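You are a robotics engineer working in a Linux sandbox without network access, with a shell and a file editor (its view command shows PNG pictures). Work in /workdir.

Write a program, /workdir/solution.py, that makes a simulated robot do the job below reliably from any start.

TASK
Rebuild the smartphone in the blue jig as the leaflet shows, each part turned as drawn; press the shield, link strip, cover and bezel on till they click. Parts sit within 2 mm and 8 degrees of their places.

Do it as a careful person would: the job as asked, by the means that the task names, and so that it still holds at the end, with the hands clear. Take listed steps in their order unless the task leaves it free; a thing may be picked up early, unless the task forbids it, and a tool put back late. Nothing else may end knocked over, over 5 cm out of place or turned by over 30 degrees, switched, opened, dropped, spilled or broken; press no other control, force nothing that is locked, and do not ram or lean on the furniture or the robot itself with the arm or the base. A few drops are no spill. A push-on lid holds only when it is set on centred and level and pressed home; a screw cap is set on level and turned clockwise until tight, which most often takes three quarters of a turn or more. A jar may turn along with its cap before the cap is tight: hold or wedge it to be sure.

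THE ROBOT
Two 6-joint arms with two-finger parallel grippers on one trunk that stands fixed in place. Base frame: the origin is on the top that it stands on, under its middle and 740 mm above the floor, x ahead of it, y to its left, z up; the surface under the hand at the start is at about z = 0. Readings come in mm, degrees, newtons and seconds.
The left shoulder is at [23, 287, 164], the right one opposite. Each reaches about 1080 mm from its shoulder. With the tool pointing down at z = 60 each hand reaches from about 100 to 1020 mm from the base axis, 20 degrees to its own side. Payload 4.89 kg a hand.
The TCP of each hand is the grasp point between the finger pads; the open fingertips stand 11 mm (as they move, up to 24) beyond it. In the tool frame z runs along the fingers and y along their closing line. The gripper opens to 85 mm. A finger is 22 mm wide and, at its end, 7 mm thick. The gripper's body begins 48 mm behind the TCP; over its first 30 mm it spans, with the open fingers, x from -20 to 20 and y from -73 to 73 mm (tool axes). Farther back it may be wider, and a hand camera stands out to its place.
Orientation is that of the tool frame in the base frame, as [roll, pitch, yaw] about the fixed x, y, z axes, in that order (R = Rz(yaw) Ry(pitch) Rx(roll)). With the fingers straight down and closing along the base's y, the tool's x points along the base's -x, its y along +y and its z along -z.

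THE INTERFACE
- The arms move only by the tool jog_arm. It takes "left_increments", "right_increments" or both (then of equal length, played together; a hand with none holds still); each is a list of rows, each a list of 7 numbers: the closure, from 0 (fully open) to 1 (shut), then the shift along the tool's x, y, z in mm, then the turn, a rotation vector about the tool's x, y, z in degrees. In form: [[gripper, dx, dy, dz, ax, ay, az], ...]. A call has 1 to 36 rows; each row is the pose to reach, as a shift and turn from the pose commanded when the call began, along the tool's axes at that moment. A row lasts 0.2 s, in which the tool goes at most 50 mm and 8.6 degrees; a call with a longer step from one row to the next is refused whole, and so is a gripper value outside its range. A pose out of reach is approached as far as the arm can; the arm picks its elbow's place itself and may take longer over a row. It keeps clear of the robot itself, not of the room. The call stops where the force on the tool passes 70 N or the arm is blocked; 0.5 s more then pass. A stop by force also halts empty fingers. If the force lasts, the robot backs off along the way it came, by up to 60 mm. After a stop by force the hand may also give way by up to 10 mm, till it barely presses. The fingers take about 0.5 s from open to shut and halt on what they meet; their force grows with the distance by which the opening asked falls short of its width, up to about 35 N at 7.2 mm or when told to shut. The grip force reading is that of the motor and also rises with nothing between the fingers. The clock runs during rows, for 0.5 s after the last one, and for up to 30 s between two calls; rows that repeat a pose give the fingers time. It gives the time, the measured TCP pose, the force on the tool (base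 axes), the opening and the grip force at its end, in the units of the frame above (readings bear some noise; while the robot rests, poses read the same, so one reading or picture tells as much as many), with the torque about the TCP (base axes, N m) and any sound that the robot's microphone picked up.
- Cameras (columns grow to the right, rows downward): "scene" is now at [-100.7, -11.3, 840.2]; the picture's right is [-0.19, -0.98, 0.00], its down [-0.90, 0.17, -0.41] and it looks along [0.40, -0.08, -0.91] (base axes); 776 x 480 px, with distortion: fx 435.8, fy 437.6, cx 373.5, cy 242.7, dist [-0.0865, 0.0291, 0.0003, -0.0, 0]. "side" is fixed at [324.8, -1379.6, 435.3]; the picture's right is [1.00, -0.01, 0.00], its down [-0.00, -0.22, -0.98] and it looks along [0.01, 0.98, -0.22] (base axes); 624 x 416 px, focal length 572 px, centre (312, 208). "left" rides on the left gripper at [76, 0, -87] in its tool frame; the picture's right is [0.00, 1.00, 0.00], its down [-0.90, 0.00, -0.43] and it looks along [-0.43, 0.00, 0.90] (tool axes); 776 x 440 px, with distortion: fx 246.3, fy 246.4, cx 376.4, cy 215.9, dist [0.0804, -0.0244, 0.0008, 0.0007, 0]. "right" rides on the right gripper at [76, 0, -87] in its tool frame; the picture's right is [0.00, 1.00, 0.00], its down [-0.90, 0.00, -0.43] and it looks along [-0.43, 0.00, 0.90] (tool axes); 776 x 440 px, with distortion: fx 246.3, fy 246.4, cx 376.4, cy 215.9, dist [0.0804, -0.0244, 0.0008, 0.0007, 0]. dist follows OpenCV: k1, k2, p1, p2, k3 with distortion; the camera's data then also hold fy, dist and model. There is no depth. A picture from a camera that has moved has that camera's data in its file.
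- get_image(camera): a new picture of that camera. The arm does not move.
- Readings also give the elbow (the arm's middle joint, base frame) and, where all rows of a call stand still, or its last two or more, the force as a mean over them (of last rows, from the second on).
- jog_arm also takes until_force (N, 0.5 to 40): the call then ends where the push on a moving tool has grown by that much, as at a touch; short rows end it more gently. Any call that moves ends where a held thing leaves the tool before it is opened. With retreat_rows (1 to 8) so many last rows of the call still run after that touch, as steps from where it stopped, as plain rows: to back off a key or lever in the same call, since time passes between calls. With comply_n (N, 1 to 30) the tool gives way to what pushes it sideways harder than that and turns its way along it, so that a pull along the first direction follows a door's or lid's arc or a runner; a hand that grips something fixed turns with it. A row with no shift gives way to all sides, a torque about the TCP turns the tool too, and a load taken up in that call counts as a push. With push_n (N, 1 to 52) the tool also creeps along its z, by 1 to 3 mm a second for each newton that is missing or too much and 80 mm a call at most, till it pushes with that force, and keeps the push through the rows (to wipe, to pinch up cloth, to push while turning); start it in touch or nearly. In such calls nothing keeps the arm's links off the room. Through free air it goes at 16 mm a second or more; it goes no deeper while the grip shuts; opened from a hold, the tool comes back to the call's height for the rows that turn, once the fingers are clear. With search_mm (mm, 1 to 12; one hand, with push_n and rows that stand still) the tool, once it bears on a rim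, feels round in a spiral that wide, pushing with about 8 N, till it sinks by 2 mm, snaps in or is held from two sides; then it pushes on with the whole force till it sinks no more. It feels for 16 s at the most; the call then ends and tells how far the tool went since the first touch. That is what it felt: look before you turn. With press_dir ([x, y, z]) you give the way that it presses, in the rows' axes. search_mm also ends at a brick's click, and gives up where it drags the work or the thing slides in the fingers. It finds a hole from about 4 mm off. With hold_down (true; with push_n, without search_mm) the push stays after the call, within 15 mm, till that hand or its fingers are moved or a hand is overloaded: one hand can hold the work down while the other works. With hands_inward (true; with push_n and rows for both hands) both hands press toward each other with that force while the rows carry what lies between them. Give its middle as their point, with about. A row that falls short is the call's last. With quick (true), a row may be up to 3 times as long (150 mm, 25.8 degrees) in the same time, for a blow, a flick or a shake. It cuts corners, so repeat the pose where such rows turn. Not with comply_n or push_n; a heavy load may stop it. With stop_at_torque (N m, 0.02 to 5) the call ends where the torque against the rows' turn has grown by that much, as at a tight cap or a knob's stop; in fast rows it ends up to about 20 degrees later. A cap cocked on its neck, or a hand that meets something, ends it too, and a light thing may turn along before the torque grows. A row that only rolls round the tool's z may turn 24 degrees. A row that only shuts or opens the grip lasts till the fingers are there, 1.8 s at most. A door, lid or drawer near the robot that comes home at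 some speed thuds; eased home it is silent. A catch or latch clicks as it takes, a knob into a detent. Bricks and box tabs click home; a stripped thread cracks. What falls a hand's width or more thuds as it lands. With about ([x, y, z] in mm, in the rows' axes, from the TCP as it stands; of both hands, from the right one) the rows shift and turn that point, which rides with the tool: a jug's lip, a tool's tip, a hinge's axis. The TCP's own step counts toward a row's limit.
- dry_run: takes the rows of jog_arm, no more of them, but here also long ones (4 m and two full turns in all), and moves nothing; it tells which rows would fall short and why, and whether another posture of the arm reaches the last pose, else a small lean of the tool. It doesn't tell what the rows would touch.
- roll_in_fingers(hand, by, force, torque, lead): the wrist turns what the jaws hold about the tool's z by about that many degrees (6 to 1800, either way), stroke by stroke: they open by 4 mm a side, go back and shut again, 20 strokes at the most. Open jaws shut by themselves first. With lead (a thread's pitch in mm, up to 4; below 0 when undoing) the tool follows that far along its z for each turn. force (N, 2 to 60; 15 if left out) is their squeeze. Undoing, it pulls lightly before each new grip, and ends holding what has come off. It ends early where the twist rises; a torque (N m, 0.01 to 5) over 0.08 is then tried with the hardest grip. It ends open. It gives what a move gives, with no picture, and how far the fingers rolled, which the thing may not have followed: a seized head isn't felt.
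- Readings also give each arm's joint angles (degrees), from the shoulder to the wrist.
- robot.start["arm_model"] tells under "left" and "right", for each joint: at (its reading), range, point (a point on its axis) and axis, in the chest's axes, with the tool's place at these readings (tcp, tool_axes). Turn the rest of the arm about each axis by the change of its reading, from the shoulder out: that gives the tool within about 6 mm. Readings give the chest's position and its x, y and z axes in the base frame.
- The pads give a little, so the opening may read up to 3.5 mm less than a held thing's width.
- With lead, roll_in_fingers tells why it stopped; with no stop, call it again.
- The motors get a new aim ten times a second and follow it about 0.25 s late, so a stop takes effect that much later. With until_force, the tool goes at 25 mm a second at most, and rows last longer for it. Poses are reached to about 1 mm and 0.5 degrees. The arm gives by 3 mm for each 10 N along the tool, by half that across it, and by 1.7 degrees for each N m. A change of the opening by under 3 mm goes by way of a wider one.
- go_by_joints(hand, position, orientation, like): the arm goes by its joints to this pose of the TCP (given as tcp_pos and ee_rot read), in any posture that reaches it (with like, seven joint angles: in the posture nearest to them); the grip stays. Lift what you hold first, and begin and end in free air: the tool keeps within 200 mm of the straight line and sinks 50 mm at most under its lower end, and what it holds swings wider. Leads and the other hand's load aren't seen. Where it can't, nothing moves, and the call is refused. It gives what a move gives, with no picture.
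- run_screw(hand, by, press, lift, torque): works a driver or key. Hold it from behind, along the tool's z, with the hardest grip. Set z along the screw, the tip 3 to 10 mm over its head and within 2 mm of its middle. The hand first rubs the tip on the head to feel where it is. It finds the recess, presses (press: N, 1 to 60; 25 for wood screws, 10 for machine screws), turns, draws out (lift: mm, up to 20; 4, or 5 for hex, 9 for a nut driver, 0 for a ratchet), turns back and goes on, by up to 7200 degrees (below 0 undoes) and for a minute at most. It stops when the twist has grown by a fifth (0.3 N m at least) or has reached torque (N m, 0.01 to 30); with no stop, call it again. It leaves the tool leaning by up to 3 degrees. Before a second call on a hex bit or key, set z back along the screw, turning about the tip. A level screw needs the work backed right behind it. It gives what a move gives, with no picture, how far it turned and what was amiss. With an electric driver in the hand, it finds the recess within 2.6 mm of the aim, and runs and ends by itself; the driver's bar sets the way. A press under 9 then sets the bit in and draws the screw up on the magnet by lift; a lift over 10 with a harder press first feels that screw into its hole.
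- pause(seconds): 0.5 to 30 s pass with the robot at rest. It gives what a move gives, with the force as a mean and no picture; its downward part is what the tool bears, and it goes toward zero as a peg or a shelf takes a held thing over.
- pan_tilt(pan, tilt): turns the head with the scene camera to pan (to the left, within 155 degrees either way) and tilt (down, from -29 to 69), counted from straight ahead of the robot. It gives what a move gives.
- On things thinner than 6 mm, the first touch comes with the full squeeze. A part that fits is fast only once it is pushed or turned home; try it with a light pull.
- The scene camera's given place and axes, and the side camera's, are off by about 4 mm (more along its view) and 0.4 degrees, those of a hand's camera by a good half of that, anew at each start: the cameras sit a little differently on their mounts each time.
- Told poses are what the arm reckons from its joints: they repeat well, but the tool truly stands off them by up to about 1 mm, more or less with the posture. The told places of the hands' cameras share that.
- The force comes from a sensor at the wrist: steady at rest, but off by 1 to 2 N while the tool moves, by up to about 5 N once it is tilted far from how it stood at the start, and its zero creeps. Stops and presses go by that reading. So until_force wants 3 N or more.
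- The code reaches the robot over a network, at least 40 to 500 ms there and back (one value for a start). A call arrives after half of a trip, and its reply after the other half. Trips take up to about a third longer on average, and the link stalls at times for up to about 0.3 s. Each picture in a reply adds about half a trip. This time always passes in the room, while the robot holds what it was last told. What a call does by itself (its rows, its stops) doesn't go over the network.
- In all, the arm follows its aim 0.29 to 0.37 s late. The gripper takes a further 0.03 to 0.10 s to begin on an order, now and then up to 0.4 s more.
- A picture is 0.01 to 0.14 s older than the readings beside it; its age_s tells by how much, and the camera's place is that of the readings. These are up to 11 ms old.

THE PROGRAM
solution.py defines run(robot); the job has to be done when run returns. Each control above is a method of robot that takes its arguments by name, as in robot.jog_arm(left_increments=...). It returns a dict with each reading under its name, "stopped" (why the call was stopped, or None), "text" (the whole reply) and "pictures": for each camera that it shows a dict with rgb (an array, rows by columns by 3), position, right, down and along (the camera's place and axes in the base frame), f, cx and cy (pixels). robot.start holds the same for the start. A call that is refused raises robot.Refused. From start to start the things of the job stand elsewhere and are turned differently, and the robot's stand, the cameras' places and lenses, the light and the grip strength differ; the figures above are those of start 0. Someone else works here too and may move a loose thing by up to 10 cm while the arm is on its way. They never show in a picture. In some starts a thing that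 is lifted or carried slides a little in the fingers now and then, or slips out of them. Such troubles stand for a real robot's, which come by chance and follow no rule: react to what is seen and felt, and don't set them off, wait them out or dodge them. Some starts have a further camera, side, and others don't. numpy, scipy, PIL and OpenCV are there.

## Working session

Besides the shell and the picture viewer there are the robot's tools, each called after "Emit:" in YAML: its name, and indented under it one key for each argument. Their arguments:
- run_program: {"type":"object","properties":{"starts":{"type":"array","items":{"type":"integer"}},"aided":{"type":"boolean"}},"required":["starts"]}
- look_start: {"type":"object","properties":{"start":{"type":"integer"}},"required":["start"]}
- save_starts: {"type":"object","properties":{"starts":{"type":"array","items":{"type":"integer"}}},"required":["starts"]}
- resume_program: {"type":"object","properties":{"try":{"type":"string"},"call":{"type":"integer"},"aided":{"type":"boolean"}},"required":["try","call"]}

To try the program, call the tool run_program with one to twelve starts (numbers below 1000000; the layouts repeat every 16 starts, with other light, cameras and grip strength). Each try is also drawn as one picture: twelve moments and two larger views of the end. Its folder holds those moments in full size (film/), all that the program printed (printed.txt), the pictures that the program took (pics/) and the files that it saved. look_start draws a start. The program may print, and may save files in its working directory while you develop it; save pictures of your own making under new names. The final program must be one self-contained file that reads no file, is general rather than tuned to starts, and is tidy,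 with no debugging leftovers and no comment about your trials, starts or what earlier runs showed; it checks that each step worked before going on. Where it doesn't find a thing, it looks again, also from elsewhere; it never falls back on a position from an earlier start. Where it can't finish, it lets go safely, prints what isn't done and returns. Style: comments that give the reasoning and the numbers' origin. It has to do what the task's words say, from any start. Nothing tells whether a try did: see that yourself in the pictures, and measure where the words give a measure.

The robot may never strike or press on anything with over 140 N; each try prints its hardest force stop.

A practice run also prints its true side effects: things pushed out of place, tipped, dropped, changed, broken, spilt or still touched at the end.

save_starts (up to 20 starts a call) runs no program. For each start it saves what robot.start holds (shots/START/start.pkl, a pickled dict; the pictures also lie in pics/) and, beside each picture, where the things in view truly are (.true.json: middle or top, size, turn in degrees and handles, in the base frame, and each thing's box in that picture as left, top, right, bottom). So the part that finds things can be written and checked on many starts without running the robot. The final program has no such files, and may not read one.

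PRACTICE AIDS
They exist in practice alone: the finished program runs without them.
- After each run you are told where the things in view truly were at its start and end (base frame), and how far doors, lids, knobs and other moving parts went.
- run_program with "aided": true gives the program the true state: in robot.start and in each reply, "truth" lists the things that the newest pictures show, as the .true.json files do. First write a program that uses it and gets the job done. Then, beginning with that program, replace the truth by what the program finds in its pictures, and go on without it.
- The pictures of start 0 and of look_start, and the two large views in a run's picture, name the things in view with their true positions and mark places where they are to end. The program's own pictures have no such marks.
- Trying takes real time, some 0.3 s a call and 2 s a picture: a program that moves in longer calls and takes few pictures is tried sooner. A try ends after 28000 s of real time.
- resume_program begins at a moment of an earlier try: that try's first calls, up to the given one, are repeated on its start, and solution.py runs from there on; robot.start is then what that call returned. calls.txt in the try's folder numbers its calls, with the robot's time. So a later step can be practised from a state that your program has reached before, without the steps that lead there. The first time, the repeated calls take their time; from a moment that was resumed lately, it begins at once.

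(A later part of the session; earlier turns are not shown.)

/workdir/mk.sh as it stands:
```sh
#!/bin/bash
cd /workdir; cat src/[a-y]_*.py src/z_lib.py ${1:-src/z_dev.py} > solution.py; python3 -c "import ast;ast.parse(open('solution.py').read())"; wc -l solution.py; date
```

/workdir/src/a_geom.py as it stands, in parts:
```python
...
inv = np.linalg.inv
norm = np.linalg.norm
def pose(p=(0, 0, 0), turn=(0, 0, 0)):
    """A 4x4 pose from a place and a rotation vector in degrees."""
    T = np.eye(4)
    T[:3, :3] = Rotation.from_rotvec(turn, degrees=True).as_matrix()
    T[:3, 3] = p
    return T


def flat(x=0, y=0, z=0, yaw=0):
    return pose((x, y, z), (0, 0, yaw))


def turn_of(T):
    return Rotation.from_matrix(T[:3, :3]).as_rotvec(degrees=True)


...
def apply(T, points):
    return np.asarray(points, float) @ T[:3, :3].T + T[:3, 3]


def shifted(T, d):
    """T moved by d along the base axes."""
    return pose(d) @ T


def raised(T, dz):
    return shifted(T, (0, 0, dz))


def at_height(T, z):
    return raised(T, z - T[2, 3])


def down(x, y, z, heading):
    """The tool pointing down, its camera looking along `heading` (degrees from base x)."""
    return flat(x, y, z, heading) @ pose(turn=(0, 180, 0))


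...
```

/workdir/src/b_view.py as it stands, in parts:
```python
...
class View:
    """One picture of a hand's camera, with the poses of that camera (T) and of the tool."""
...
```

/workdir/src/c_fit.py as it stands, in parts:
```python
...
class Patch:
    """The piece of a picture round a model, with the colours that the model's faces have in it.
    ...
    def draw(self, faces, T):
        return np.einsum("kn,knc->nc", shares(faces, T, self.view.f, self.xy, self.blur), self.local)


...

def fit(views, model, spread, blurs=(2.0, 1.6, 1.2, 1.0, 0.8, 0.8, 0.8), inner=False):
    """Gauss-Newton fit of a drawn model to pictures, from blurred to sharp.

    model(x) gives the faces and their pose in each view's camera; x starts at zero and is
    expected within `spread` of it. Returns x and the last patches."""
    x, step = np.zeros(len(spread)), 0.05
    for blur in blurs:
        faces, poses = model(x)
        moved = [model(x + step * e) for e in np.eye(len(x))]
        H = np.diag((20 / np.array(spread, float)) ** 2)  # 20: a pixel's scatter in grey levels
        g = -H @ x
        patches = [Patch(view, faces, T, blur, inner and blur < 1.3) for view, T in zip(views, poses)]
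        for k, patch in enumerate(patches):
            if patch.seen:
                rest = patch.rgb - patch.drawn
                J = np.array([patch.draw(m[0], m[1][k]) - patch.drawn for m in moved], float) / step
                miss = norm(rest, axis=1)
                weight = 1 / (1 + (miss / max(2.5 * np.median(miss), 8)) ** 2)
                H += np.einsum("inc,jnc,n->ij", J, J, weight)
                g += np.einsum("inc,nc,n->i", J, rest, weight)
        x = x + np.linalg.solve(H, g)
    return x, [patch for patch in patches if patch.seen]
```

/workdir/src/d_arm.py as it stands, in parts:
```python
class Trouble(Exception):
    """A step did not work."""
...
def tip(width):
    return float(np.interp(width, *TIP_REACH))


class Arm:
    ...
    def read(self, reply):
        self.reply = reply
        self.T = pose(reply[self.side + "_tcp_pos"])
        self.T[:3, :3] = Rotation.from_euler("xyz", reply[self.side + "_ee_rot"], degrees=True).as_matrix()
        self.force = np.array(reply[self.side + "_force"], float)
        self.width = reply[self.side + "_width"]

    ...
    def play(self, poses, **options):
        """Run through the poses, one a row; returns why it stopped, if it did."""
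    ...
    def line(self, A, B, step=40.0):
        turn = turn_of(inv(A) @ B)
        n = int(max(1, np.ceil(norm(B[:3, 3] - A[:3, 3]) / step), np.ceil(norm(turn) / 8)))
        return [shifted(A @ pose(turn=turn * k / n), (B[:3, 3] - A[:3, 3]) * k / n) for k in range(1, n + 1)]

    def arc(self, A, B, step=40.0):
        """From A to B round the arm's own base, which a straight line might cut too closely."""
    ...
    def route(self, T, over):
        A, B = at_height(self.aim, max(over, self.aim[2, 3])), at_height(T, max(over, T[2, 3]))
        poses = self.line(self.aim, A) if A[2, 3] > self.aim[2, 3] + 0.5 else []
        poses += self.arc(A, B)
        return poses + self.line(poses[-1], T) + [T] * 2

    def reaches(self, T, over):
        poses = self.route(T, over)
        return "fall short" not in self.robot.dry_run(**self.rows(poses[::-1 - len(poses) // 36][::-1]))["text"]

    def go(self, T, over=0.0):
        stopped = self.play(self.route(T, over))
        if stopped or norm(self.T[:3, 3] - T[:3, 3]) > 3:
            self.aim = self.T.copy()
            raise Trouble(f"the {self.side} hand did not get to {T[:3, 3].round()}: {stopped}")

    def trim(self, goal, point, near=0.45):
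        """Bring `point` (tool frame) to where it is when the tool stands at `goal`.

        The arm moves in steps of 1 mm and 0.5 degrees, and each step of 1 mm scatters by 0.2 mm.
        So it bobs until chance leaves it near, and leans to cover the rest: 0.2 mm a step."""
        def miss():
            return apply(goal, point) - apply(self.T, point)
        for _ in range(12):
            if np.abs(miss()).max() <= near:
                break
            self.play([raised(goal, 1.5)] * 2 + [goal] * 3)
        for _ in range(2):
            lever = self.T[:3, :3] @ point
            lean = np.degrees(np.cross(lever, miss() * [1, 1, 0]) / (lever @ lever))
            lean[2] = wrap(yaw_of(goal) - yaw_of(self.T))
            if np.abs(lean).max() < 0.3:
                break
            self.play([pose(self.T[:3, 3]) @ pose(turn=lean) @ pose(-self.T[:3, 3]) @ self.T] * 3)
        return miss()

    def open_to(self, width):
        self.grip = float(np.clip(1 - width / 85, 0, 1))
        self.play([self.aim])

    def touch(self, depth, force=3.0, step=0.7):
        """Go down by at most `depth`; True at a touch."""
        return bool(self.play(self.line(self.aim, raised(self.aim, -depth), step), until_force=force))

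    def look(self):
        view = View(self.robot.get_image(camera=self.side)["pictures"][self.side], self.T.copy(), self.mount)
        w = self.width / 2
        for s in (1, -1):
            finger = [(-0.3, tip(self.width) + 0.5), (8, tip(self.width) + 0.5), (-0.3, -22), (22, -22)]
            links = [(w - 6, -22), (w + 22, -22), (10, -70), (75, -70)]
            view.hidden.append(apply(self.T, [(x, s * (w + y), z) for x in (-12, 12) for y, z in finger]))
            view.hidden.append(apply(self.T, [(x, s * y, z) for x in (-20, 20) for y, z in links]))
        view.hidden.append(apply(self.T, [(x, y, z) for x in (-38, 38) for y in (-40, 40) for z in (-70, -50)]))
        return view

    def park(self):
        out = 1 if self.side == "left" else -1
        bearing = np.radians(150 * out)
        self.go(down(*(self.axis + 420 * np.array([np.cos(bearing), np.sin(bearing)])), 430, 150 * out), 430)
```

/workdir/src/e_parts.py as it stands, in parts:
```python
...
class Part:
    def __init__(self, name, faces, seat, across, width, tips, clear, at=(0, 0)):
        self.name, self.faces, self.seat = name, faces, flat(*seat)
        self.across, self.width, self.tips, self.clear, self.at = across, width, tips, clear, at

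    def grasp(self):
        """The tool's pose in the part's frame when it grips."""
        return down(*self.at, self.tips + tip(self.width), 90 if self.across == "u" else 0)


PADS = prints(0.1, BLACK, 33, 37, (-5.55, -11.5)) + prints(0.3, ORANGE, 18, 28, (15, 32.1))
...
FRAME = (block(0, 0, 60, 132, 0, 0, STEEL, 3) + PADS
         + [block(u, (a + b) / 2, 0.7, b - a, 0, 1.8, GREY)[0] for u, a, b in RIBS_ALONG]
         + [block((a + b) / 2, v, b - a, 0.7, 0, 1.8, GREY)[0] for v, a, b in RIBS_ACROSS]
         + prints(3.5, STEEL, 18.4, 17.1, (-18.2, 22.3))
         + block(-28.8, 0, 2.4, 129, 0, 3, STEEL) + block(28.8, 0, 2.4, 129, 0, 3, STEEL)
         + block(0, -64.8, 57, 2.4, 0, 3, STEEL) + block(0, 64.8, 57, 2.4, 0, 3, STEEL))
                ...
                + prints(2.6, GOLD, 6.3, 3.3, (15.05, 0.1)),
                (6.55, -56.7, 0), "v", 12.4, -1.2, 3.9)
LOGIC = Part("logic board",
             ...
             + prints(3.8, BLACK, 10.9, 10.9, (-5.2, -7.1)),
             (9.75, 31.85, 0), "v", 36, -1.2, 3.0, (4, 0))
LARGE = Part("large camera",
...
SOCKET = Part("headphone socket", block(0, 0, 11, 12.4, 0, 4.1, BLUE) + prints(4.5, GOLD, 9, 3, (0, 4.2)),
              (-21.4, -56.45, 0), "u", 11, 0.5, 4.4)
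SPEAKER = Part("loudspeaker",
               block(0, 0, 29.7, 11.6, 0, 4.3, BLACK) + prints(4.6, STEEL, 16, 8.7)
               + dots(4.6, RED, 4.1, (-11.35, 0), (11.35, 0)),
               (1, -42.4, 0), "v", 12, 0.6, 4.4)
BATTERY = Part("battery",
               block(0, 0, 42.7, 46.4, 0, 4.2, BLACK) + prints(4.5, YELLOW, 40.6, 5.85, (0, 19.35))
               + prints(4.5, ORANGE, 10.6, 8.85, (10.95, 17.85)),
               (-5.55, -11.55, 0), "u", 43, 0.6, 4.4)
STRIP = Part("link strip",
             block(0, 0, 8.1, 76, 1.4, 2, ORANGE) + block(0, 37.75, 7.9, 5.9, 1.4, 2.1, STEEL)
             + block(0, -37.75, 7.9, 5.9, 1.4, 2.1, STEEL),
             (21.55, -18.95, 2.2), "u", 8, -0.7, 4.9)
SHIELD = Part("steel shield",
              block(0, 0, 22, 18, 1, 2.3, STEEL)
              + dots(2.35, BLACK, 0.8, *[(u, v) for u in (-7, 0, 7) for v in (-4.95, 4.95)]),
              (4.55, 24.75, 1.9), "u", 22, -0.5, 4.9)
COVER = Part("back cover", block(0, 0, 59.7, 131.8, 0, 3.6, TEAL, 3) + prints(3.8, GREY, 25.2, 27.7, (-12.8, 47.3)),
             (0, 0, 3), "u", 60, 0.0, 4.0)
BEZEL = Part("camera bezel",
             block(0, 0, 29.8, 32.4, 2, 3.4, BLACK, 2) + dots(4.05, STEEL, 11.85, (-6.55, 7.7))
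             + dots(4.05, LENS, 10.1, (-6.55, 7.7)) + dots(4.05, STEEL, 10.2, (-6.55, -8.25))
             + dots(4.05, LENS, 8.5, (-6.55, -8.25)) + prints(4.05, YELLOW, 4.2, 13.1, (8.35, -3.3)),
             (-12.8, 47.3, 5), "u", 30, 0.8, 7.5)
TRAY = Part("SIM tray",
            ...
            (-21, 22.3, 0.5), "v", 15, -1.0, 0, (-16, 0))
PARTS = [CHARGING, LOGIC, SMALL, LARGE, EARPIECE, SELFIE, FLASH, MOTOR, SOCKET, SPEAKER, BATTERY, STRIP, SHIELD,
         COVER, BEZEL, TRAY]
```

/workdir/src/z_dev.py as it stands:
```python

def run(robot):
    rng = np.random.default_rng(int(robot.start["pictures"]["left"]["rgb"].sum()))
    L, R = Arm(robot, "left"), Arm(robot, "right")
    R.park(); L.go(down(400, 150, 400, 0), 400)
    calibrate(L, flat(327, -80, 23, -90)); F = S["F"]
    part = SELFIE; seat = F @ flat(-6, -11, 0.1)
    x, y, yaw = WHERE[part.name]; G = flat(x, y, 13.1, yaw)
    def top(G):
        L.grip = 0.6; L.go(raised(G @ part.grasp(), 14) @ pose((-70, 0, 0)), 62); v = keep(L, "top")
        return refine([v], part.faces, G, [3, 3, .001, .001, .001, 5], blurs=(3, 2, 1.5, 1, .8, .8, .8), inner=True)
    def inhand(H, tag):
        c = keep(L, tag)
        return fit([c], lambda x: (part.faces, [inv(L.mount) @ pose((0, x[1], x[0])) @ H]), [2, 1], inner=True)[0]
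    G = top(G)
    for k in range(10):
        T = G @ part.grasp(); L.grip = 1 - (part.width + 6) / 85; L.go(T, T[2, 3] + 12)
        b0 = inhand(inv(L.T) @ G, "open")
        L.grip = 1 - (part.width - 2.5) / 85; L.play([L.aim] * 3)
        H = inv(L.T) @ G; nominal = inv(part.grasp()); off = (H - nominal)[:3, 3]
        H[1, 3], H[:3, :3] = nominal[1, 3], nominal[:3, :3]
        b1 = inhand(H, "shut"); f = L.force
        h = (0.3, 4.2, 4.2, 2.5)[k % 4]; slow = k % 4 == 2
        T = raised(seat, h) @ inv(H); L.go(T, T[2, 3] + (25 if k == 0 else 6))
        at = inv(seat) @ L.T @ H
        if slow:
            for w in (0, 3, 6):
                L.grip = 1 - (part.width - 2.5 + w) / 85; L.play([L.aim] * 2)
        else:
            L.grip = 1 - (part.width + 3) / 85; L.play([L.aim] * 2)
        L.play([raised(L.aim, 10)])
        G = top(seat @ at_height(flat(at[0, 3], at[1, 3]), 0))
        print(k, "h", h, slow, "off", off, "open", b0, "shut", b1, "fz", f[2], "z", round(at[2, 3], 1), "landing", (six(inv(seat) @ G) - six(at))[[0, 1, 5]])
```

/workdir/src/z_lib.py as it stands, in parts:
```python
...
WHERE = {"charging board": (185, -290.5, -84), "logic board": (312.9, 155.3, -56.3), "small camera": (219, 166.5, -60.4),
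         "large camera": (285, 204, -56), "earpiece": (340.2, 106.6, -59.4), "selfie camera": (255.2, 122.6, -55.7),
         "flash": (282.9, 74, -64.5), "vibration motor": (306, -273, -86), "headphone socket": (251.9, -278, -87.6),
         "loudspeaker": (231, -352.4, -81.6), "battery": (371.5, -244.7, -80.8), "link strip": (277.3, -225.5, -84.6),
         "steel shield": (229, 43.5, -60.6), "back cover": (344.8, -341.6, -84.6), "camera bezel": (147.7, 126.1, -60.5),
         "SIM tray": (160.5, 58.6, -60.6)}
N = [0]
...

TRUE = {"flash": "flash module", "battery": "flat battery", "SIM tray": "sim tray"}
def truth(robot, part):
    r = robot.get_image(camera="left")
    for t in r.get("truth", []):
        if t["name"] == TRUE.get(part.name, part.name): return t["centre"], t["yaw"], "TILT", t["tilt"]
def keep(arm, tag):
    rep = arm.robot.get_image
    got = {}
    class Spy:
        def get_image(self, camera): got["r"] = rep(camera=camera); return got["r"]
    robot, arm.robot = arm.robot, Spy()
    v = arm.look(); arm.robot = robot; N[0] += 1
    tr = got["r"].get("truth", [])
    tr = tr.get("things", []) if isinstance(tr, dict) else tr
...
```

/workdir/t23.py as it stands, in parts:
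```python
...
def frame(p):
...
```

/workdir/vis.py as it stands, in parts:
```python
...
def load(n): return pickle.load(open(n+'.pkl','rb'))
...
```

Emit:
run_program:
  starts: [0,32]

```text
start 0: the program ran to its end; ended at 162 s after 117 calls; force stops 0; side effects: none; picture: runs/016_start0/film.png
truly, at the start (base frame, mm): large camera middle [285.0, 204.0, 16.0], turned -56.0 degrees; small camera middle [219.0, 167.0, 16.0], turned -60.0 degrees; selfie camera middle [255.0, 123.0, 15.0], turned -56.0 degrees; flash module middle [283.0, 74.0, 15.0], turned -65.0 degrees; earpiece middle [340.0, 107.0, 15.0], turned -59.0 degrees; loudspeaker middle [231.0, -352.0, 15.0], turned -82.0 degrees; headphone socket middle [252.0, -278.0, 15.0], turned -88.0 degrees; flat battery middle [372.0, -245.0, 15.0], turned -81.0 degrees; charging board middle [185.0, -291.0, 15.0], turned -84.0 degrees; logic board middle [313.0, 155.0, 15.0], turned -56.0 degrees; sim tray middle [161.0, 58.0, 14.0], turned -60.0 degrees; steel shield middle [229.0, 43.0, 14.0], turned -60.0 degrees; link strip middle [278.0, -226.0, 14.0], turned -85.0 degrees; back cover middle [345.0, -342.0, 15.0], turned -85.0 degrees; camera bezel middle [148.0, 126.0, 15.0], turned -60.0 degrees; smartphone leaflet middle [589.0, -69.0, 133.0], turned -100.0 degrees
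truly, at the end (base frame, mm): large camera middle [285.0, 204.0, 16.0], turned -56.0 degrees; small camera middle [219.0, 167.0, 16.0], turned -60.0 degrees; selfie camera middle [316.0, -75.0, 25.0], turned -91.0 degrees; flash module middle [283.0, 74.0, 15.0], turned -65.0 degrees; earpiece middle [340.0, 107.0, 15.0], turned -59.0 degrees; vibration motor middle [306.0, -273.0, 15.0], turned -86.0 degrees; loudspeaker middle [231.0, -352.0, 15.0], turned -82.0 degrees; headphone socket middle [252.0, -278.0, 15.0], turned -88.0 degrees; flat battery middle [372.0, -245.0, 15.0], turned -81.0 degrees; charging board middle [185.0, -291.0, 15.0], turned -84.0 degrees; logic board middle [313.0, 155.0, 15.0], turned -56.0 degrees; sim tray middle [161.0, 58.0, 14.0], turned -60.0 degrees; steel shield middle [229.0, 43.0, 14.0], turned -60.0 degrees; link strip middle [278.0, -226.0, 14.0], turned -85.0 degrees; back cover middle [345.0, -342.0, 15.0], turned -85.0 degrees; camera bezel middle [148.0, 126.0, 15.0], turned -60.0 degrees
feel floor True -0.1 [0.  0.1 1.1]
[-2.6  -1.09  1.09 -0.09  0.24 -0.1  -0.1  -0.03  0.06]
[ 0.    0.46 -0.34  0.14  0.    0.01 -0.07 -0.03  0.02]
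mount [76.338, -1.57, -85.952, -20.104, -19.944, 88.29] frame [326.94, -79.829, 22.9, 0.0, 0.0, -89.915]
[[ 0.16 -0.05 -0.1   0.01  0.02  0.01 -0.07]
 [-0.02 -0.02 -0.03 -0.01  0.02  0.01  0.07]
 [-0.11  0.    0.06  0.01  0.06  0.01  0.04]]
0 h 0.3 False off [-0.48 -0.15  0.13] open [-0.58 -0.22] shut [-1.51  0.16] fz 0.4 z 0.3 landing [0.16 0.32 0.09]
1 h 4.2 False off [0.   0.32 0.32] open [-0.66  0.2 ] shut [-0.72  0.21] fz 0.5 z 4.4 landing [-0.06  0.02  0.37]
2 h 4.2 True off [0.07 0.6  0.23] open [-0.84  0.03] shut [-0.86  0.19] fz 0.6 z 4.0 landing [0.05 0.08 0.77]
3 h 2.5 False off [ 0.05  0.42 -0.28] open [-0.93  0.11] shut [-1.14  0.2 ] fz 0.4 z 2.4 landing [0.39 0.26 0.22]
4 h 0.3 False off [-0.44  0.07  0.32] open [-0.74  0.04] shut [-0.93  0.21] fz 1.0 z 0.5 landing [0.01 0.14 0.22]
5 h 4.2 False off [-0.05  0.24 -0.38] open [-0.9  -0.04] shut [-0.96  0.2 ] fz 0.1 z 4.5 landing [ 0.07 -0.03 -0.11]
6 h 4.2 True off [0.09 0.67 0.02] open [-0.52  0.33] shut [-0.66  0.24] fz 0.4 z 4.8 landing [ 0.04 -0.12 -0.17]
7 h 2.5 False off [ 0.24  0.48 -0.18] open [-0.78  0.52] shut [-0.87  0.23] fz 0.4 z 2.1 landing [-0.14 -0.44 -0.46]
8 h 0.3 False off [-0.11  0.54 -0.18] open [-0.82  0.01] shut [-0.82  0.22] fz 0.0 z 0.6 landing [ 0.07 -0.    0.51]
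9 h 4.2 False off [0.22 0.63 0.42] open [-0.94  0.39] shut [-1.37  0.2 ] fz 0.8 z 4.0 landing [ 0.55 -0.2  -1.12]

start 32: the program ran to its end; ended at 163 s after 117 calls; force stops 0; side effects: none; picture: runs/016_start32/film.png
truly, at the start (base frame, mm): large camera middle [285.0, 204.0, 16.0], turned -56.0 degrees; small camera middle [219.0, 167.0, 16.0], turned -60.0 degrees; selfie camera middle [255.0, 123.0, 15.0], turned -56.0 degrees; flash module middle [283.0, 74.0, 15.0], turned -65.0 degrees; earpiece middle [340.0, 107.0, 15.0], turned -59.0 degrees; vibration motor middle [306.0, -273.0, 15.0], turned -86.0 degrees; loudspeaker middle [231.0, -352.0, 15.0], turned -82.0 degrees; headphone socket middle [252.0, -278.0, 15.0], turned -88.0 degrees; flat battery middle [372.0, -245.0, 15.0], turned -81.0 degrees; charging board middle [185.0, -291.0, 15.0], turned -84.0 degrees; logic board middle [313.0, 155.0, 15.0], turned -56.0 degrees; sim tray middle [161.0, 58.0, 14.0], turned -60.0 degrees; steel shield middle [229.0, 43.0, 14.0], turned -60.0 degrees; link strip middle [278.0, -226.0, 14.0], turned -85.0 degrees; back cover middle [345.0, -342.0, 15.0], turned -85.0 degrees; camera bezel middle [148.0, 126.0, 15.0], turned -60.0 degrees
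truly, at the end (base frame, mm): large camera middle [285.0, 204.0, 16.0], turned -56.0 degrees; small camera middle [219.0, 167.0, 16.0], turned -60.0 degrees; selfie camera middle [316.0, -74.0, 25.0], turned -89.0 degrees; flash module middle [283.0, 74.0, 15.0], turned -65.0 degrees; earpiece middle [340.0, 107.0, 15.0], turned -59.0 degrees; vibration motor middle [306.0, -273.0, 15.0], turned -86.0 degrees; loudspeaker middle [231.0, -352.0, 15.0], turned -82.0 degrees; headphone socket middle [252.0, -278.0, 15.0], turned -88.0 degrees; flat battery middle [372.0, -245.0, 15.0], turned -81.0 degrees; charging board middle [185.0, -291.0, 15.0], turned -84.0 degrees; logic board middle [313.0, 155.0, 15.0], turned -56.0 degrees; sim tray middle [161.0, 58.0, 14.0], turned -60.0 degrees; steel shield middle [229.0, 43.0, 14.0], turned -60.0 degrees; link strip middle [278.0, -226.0, 14.0], turned -85.0 degrees; back cover middle [345.0, -342.0, 15.0], turned -85.0 degrees; camera bezel middle [148.0, 126.0, 15.0], turned -60.0 degrees
feel floor True 0.2 [-0.1 -0.6  0.7]
[-0.44 -1.45  1.58 -0.15  0.47  0.05  0.3  -0.54  0.05]
[-0.03  0.57 -0.09  0.2   0.01  0.02 -0.06 -0.04  0.01]
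mount [74.958, -1.272, -84.979, -20.244, -19.663, 88.294] frame [326.425, -80.246, 23.2, 0.0, 0.0, -89.937]
[[ 0.03 -0.04  0.   -0.02  0.01  0.01  0.06]
 [ 0.02  0.03  0.01 -0.03 -0.04 -0.02 -0.05]
 [ 0.03  0.02 -0.06  0.   -0.04  0.03  0.07]]
0 h 0.3 False off [-0.13  0.5  -0.28] open [-1.    0.12] shut [-1.93  0.03] fz 0.5 z 0.4 landing [ 0.55 -0.11 -0.33]
1 h 4.2 False off [-0.26  0.12 -0.07] open [-0.5   0.34] shut [-0.32  0.23] fz 0.2 z 4.0 landing [-0.17 -0.14 -1.31]
2 h 4.2 True off [-0.43  0.61  0.52] open [-0.64  0.36] shut [-0.27  0.26] fz 0.0 z 3.8 landing [-0.28 -0.01  1.28]
3 h 2.5 False off [-0.45  0.28  0.22] open [-0.77  0.31] shut [-0.62  0.17] fz -0.3 z 2.0 landing [ 0.19 -0.01  0.31]
4 h 0.3 False off [-0.25  0.3   0.12] open [-0.11  0.2 ] shut [-0.35  0.18] fz -0.1 z 0.0 landing [ 0.09 -0.15  0.27]
5 h 4.2 False off [-0.54 -0.25  0.22] open [-0.45  0.65] shut [-0.33  0.24] fz 0.0 z 4.1 landing [-0.43  0.15 -1.62]
6 h 4.2 True off [-0.31 -0.12 -0.18] open [-1.07  0.37] shut [-1.28  0.26] fz -0.1 z 4.0 landing [ 0.49 -0.    0.11]
7 h 2.5 False off [-0.   -0.1  -0.29] open [-0.73  0.44] shut [-0.68  0.2 ] fz 0.4 z 2.3 landing [ 0.11  0.15 -0.69]
8 h 0.3 False off [-0.46 -0.37  0.12] open [-0.37  0.43] shut [0.22 0.28] fz 0.2 z 0.0 landing [-0.4   0.11 -0.56]
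9 h 4.2 False off [-0.56  0.39 -0.38] open [-0.63  0.13] shut [-0.58  0.3 ] fz 0.1 z 3.7 landing [0.03 0.21 0.63]
```

```bash
cd /workdir; mkdir -p old; cp -r src old/src1; python3 - <<'E'
s=open('src/c_fit.py').read()
s=s[:s.index('def fit(')]+'''def fit(views, model, spread, blurs=(2.0, 1.6, 1.2, 1.0, 0.8, 0.8, 0.8), inner=False):
    """Gauss-Newton fit of a drawn model to pictures, from blurred to sharp.

    model(x) gives the faces and their pose in each view's camera; x starts at zero and is
    expected within `spread` of it (0 holds it). With `inner`, the sharp rounds leave out the
    model's outline, which ribs and neighbours disturb. Returns x and the last patches."""
    x, step, free = np.zeros(len(spread)), 0.05, np.flatnonzero(spread)
    for blur in blurs:
        faces, poses = model(x)
        moved = [model(x + step * e) for e in np.eye(len(x))[free]]
        H = np.diag((20 / np.array(spread, float)[free]) ** 2)  # 20: a pixel's scatter in grey levels
        g = -H @ x[free]
        patches = [Patch(view, faces, T, blur, inner and blur < 1.3) for view, T in zip(views, poses)]
        for k, patch in enumerate(patches):
            if patch.seen:
                rest = patch.rgb - patch.drawn
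                J = np.array([patch.draw(m[0], m[1][k]) - patch.drawn for m in moved], float) / step
                miss = norm(rest, axis=1)
                weight = 1 / (1 + (miss / max(2.5 * np.median(miss), 8)) ** 2)
                H += np.einsum("inc,jnc,n->ij", J, J, weight)
                g += np.einsum("inc,nc,n->i", J, rest, weight)
        x[free] += np.linalg.solve(H, g)
    return x, [patch for patch in patches if patch.seen]


def refine(views, faces, G, spread, **options):
    """The pose near G at which the faces best match the views; spread: 3 shifts, 3 turns."""
    x, _ = fit(views, lambda x: (faces, [inv(view.T) @ G @ pose(x[:3], x[3:]) for view in views]), spread, **options)
    return G @ pose(x[:3], x[3:])
'''
open('src/c_fit.py','w').write(s)
s=open('src/d_arm.py').read()
s=s.replace('''    def trim(self''','''    def lift(self, T):
        """Rise to T from a touch. Stops and presses change the robot's own aim by an unknown
        bit, and a move by the joints is the one call that sets it outright."""
        self.play(self.line(self.aim, at_height(self.aim, T[2, 3])))
        self.play(self.line(self.aim, T))
        self.read(self.robot.go_by_joints(
            hand=self.side, position=T[:3, 3].tolist(), like=self.reply[self.side + "_joint angles"],
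            orientation=Rotation.from_matrix(T[:3, :3]).as_euler("xyz", degrees=True).tolist()))
        self.aim = T.copy()

    def trim(self''')
s=s.replace('''        poses += self.arc(A, B)
''','''        poses += self.arc(A, B)
''')
s=s.replace('''    def open_to(self, width):
        self.grip = float(np.clip(1 - width / 85, 0, 1))
        self.play([self.aim])
''','''    def set_opening(self, width):
        """The opening that the next rows ask for."""
        self.grip = float(np.clip(1 - width / 85, 0, 1))

    def open_to(self, width):
        self.set_opening(width)
        self.play([self.aim] * 3)
''')
s=s.replace('''        for _ in range(2):
            lever''','''        for _ in range(2):
            lever''')
s=s.replace('''            self.play([pose(self.T[:3, 3]) @ pose(turn=lean) @ pose(-self.T[:3, 3]) @ self.T] * 3)
''','''            self.play([pose(self.T[:3, 3]) @ pose(turn=lean) @ pose(-self.T[:3, 3]) @ self.T] * 3)
''')
open('src/d_arm.py','w').write(s)

s=open('src/e_parts.py').read()
s=s.replace('"v", 12, 0.6, 4.4)','"v", 11.7, 0.6, 4.4)')
s=s.replace("MOTOR, SOCKET, SPEAKER, BATTERY, STRIP, SHIELD,","MOTOR, SOCKET, SPEAKER, BATTERY, SHIELD, STRIP,")
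s=s.replace('"u", 8, -0.7, 4.9)','"u", 8, -1.0, 5.1)').replace('"u", 22, -0.5, 4.9)','"u", 22, -0.7, 4.2)').replace('"u", 60, 0.0, 4.0)','"u", 60, 0.2, 5.2)').replace('"u", 30, 0.8, 7.5)','"u", 30, 0.5, 8.5)')
s=s.replace('"v", 36, -1.2, 3.0, (4, 0))','"v", 35.8, -1.0, 3.3, (4, 0))').replace('"v", 12.4, -1.2, 3.9)','"v", 12.4, -1.0, 3.9)')
s=s.replace('''        self.across, self.width''','''        corners = np.vstack([face[0] for face in faces])
        self.lo, self.hi = corners.min(0), corners.max(0)
        self.across, self.width''')
open('src/e_parts.py','w').write(s)
E
cat > src/g_work.py <<'E'


POST = 13.3  # the parts wait on posts this high
TRAVEL = 66  # TCP height for carrying: the fingertips pass 20 mm over the phone
EDGE = np.array([11, 0, tip(0)])  # the shut fingers' edge on the camera's side
CHECK_POSES = [down(u, 35, 42, 90) for u in (-90, 90)]  # each shows the whole phone, 72 degrees apart


class Hand(Arm):
    """An arm at work on the phone; `frame` is the frame's floor as this arm reckons it."""

    def calibrate(self, F):
        """Feel the height of the frame's floor, then fit the frame and the camera's mount to
        seven views. Half a turn of the wrist tells a shifted camera from a shifted frame, and
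        the views from the sides tell a turned camera from a shifted one."""
        self.set_opening(0)
        above = F @ down(-5.5, -11.5, 42, 90)
        self.go(raised(above, -12), TRAVEL)
        if not self.touch(12):
            raise Trouble("the frame's floor was not felt")
        F = at_height(F, self.T[2, 3] - tip(0) - 0.1)
        self.lift(above)
        views = []
        for u, v, heading in ((-90, 35, 90), (0, 35, 90), (90, 35, 90), (65, 0, 0), (0, 0, 0), (-65, 0, 180), (0, 0, 180)):
            self.set_opening(0 if heading == 90 else 85)
            self.go(F @ down(u, v, 42, heading))
            views.append(self.look())
        for faces, blurs in ((PADS, (6, 5, 4, 3, 2, 1.5)), (FRAME, (1.2, 1, 0.8, 0.8))):
            def model(x):
                return faces, [inv(view.tool @ self.mount @ pose(x[:3], x[3:6])) @ F @ flat(x[6], x[7], 0, x[8])
                               for view in views]
            x, _ = fit(views, model, [3, 3, 3, 0.5, 0.5, 0.5, 5, 5, 5], blurs)
            self.mount, F = self.mount @ pose(x[:3], x[3:6]), F @ flat(x[6], x[7], 0, x[8])
        self.frame = F
        note("mount", six(self.mount).round(3).tolist(), "frame", six(F).round(3).tolist())

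    def measure(self, part, G):
        """The part's pose from a view straight down and a slanted one from over its grasp."""
        over = raised(G @ part.grasp(), 14)
        self.set_opening(part.width + 24)
        tops = [over @ pose(turn=(0, 0, turn)) @ pose((-70, 0, 0)) for turn in (0, -90, 90)]
        top = next((T for T in tops if self.reaches(T, TRAVEL)), None)
        if top is None:
            raise Trouble("it is out of reach")
        self.go(top, TRAVEL)
        views = [self.look(part.name + " a")]
        G = refine(views, part.faces, G, [3, 3, 0, 0, 0, 3], blurs=(4, 3, 2, 1.5, 1, 0.8))
        self.go(raised(G @ part.grasp(), 12))
        views.append(self.look(part.name + " b"))
        free = refine(views, part.faces, G, [2, 2, 3, 0, 0, 2])
        note(part.name, "at", six(G), "stereo", six(inv(G) @ free))
        return G

    def slip(self, part, held, tag=""):
        """How far the held part lies from `held` (its pose in the tool) along the tool's y and z."""
        def model(x):
            return part.faces, [inv(self.mount) @ pose((0, x[0], x[1])) @ held]
        return fit([self.look(part.name + tag)], model, [1, 2], inner=True)[0]

    def holds(self, part):
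        return self.width > part.width - 1.3

    def pick(self, part, G):
        """Grip the part at G; returns its pose in the tool's frame."""
        self.set_opening(part.width + 6)
        self.go(G @ part.grasp())
        self.open_to(part.width - 2.5)
        held, nominal = inv(self.T) @ G, inv(part.grasp())
        note(" grip", self.width, self.force, "off", (held - nominal)[:3, 3])
        held[1, 3], held[:3, :3] = nominal[1, 3], nominal[:3, :3]  # the pads centre and square it
        self.go(raised(self.aim, 8))
        if not self.holds(part):
            raise Trouble("the fingers missed it")
        self.gripped = self.slip(part, held, " c")
        return held

    def place(self, part, held, seat):
        T = at_height(self.frame @ seat @ inv(held), self.frame[2, 3] + part.clear + tip(part.width))
        self.go(raised(T, 5), TRAVEL)
        note(" in hand", self.gripped, self.slip(part, held, " d") - self.gripped)
        self.go(T)
        self.trim(T, held[:3, 3], 0.55)
        note(" release at", six(inv(self.frame @ part.seat) @ self.T @ held), self.force)
        self.open_to(part.width + 3)
        self.play(self.line(self.aim, raised(T, 12)))

    def inspect(self, part, tag=""):
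        """Where the part lies against its seat."""
        views = []
        self.set_opening(0)
        for T in CHECK_POSES:
            self.go(self.frame @ T, TRAVEL)
            views.append(self.look(part.name + tag))
        seat = self.frame @ part.seat
        off = inv(seat) @ refine(views, part.faces, seat, [2, 2, 2, 4, 4, 4], inner=True)
        note(" lies", six(off), true(views[0], part))
        return off

    def edge_pose(self, point):
        """The shut fingers leaning by 20 degrees, their edge at `point` of the frame."""
        T = self.frame @ down(0, 0, 0, 90) @ pose(turn=(0, -20, 0))
        return shifted(T, apply(self.frame, point) - apply(T, EDGE))

    def bear_on(self, point):
        """Bring the fingers' edge down on what lies at `point`; returns the way back and the height felt."""
        self.set_opening(0)
        above = self.frame @ down(point[0], point[1], 45, 90)
        self.go(above, TRAVEL)
        near = self.edge_pose(np.add(point, (0, 0, 3.5)))
        self.play(self.line(above, raised(near, 5)) + [near] * 3)
        if not self.touch(9):
            self.lift(above)
            raise Trouble("nothing was felt there")
        return above, apply(inv(self.frame) @ self.T, EDGE)[2]

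    def nudge(self, part, off):
        """Drag a part that rests on a rib into its pocket by the corner that is farthest out."""
        reach = np.maximum(part.hi[:2] - (9, 6), 0)
        spots = np.array([(a * reach[0], b * reach[1], 0) for a in (-1, 1) for b in (-1, 1)])
        ways = (spots - apply(off, spots)) * (1, 1, 0)
        k = np.argmax(norm(ways, axis=1))
        above, z = self.bear_on(apply(part.seat @ off, spots[k] + (0, 0, part.hi[2])))
        way = self.frame[:3, :3] @ ways[k] * (1 + 1.5 / norm(ways[k]))
        start = raised(self.aim, -1)
        end = shifted(start, way - (0, 0, 0.7))
        self.play([start] * 2 + self.line(start, end, 0.7) + [end] * 2)
        note(" nudged", spots[k], ways[k], "from", z, "to", apply(inv(self.frame) @ self.T, EDGE)[2], self.force)
        self.lift(above)

    def press(self, point, force):
        above, z = self.bear_on(point)
        for f in force:
            self.play([self.aim] * 6, push_n=f, press_dir=(-self.aim[2, :3]).tolist())
            note(" press", point, f, "from", round(z, 2), "to", apply(inv(self.frame) @ self.T, EDGE), self.force, self.reply.get("sound"), self.reply["text"].splitlines()[-1][:80])
        self.lift(above)
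E
python3 - <<'E'
s=open('/workdir/src/d_arm.py').read()
s=s.replace('''    def look(self):
        view = View(self.robot.get_image(camera=self.side)["pictures"][self.side], self.T.copy(), self.mount)
''','''    def look(self, tag="view"):
        reply = self.robot.get_image(camera=self.side)
        view = View(reply["pictures"][self.side], self.T.copy(), self.mount)
''').replace('''        return view

''','''        keep(view, reply, tag)
        return view

''')
open('/workdir/src/d_arm.py','w').write(s)
s=open('/workdir/src/z_lib.py').read()
s=s[:s.index('N = [0]')]+'''N = [0]
TRUE = {"flash": "flash module", "battery": "flat battery", "SIM tray": "sim tray"}
def six(T): return np.r_[T[:3, 3], turn_of(T)]
def note(*a): print(*a)
def keep(view, reply, tag):
    tr = reply.get("truth", [])
    tr = tr.get("things", []) if isinstance(tr, dict) else tr
    view.truth = {t["name"]: t for t in tr}; N[0] += 1
    pickle.dump(view.__dict__, open(f"{N[0]:03d}_{tag.replace(' ', '_')}.pkl", "wb"))
def true(v, part):
    t = v.truth.get(TRUE.get(part.name, part.name))
    return t and (t["centre"], t["yaw"], "TILT", t["tilt"])
'''
open('/workdir/src/z_lib.py','w').write(s)
open('/workdir/src/z_dev.py','w').write('''

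def run(robot):
    rng = np.random.default_rng(int(robot.start["pictures"]["left"]["rgb"].sum()))
    L, R = Hand(robot, "left"), Hand(robot, "right")
    R.park(); L.go(down(400, 150, 400, 0), 400)
    L.calibrate(flat(327, -80, 23, -90))
    rough = rng.random() < 2 and abs(robot.start["left_tcp_pos"][0]) > 0
    for part in PARTS[:15]:
        x, y, yaw = WHERE[part.name]
        for k in range(3):
            try:
                held = L.pick(part, L.measure(part, flat(x, y, POST, yaw))); break
            except Trouble as e:
                print("TROUBLE", e); L.open_to(part.width + 10)
        a = rng.uniform(0, 6.3); r = rng.choice([0, 1.3]) if part in PARTS[:11] else 0
        L.place(part, held, part.seat @ flat(r * np.cos(a), r * np.sin(a), 0, r * rng.choice([0, -2, 2])))
        off = L.inspect(part, " e")
        if part in PARTS[:11]:
            for k in range(3):
                t = L.last_true = true(pickle_last(), part)
                if t and t[3] == 0 and off[2, 3] < 1.2: break
                L.nudge(part, off); off = L.inspect(part, " f")
        else:
            pts = {STRIP: [(21.6, 18.7, 5), (21.6, -56.6, 5)], SHIELD: [(4.55, 24.75, 5.5)], COVER: [(0, 0, 8), (0, -45, 8), (10, 45, 8)], BEZEL: [(-12.8, 47.3, 10)]}[part]
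            for p in pts: L.press(p, (5, 10, 16, 24))
            L.inspect(part, " f")
def pickle_last():
    import glob
    v = View.__new__(View); v.__dict__ = pickle.load(open(sorted(glob.glob("[0-9]*.pkl"))[-1], "rb")); return v
''')
E
python3 - <<'E'
import numpy as np
exec(open('/workdir/src/a_geom.py').read())
T=down(0,0,0,90)@pose(turn=(0,-20,0))
for c in ([-11,0,23.9],[11,0,23.9],[0,0,-200],[76,0,-87]): print(c,apply(T,c))
E
./mk.sh
```

```text
[-11, 0, 23.9] [ 4.11024553e-15  1.85109003e+01 -1.86964321e+01]
[11, 0, 23.9] [-4.80135354e-16 -2.16233740e+00 -2.62208752e+01]
[0, 0, -200] [-1.51887455e-14 -6.84040287e+01  1.87938524e+02]
[76, 0, -87] [-2.24647837e-14 -1.01172392e+02  5.57597271e+01]
653 solution.py
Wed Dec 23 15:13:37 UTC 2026
```

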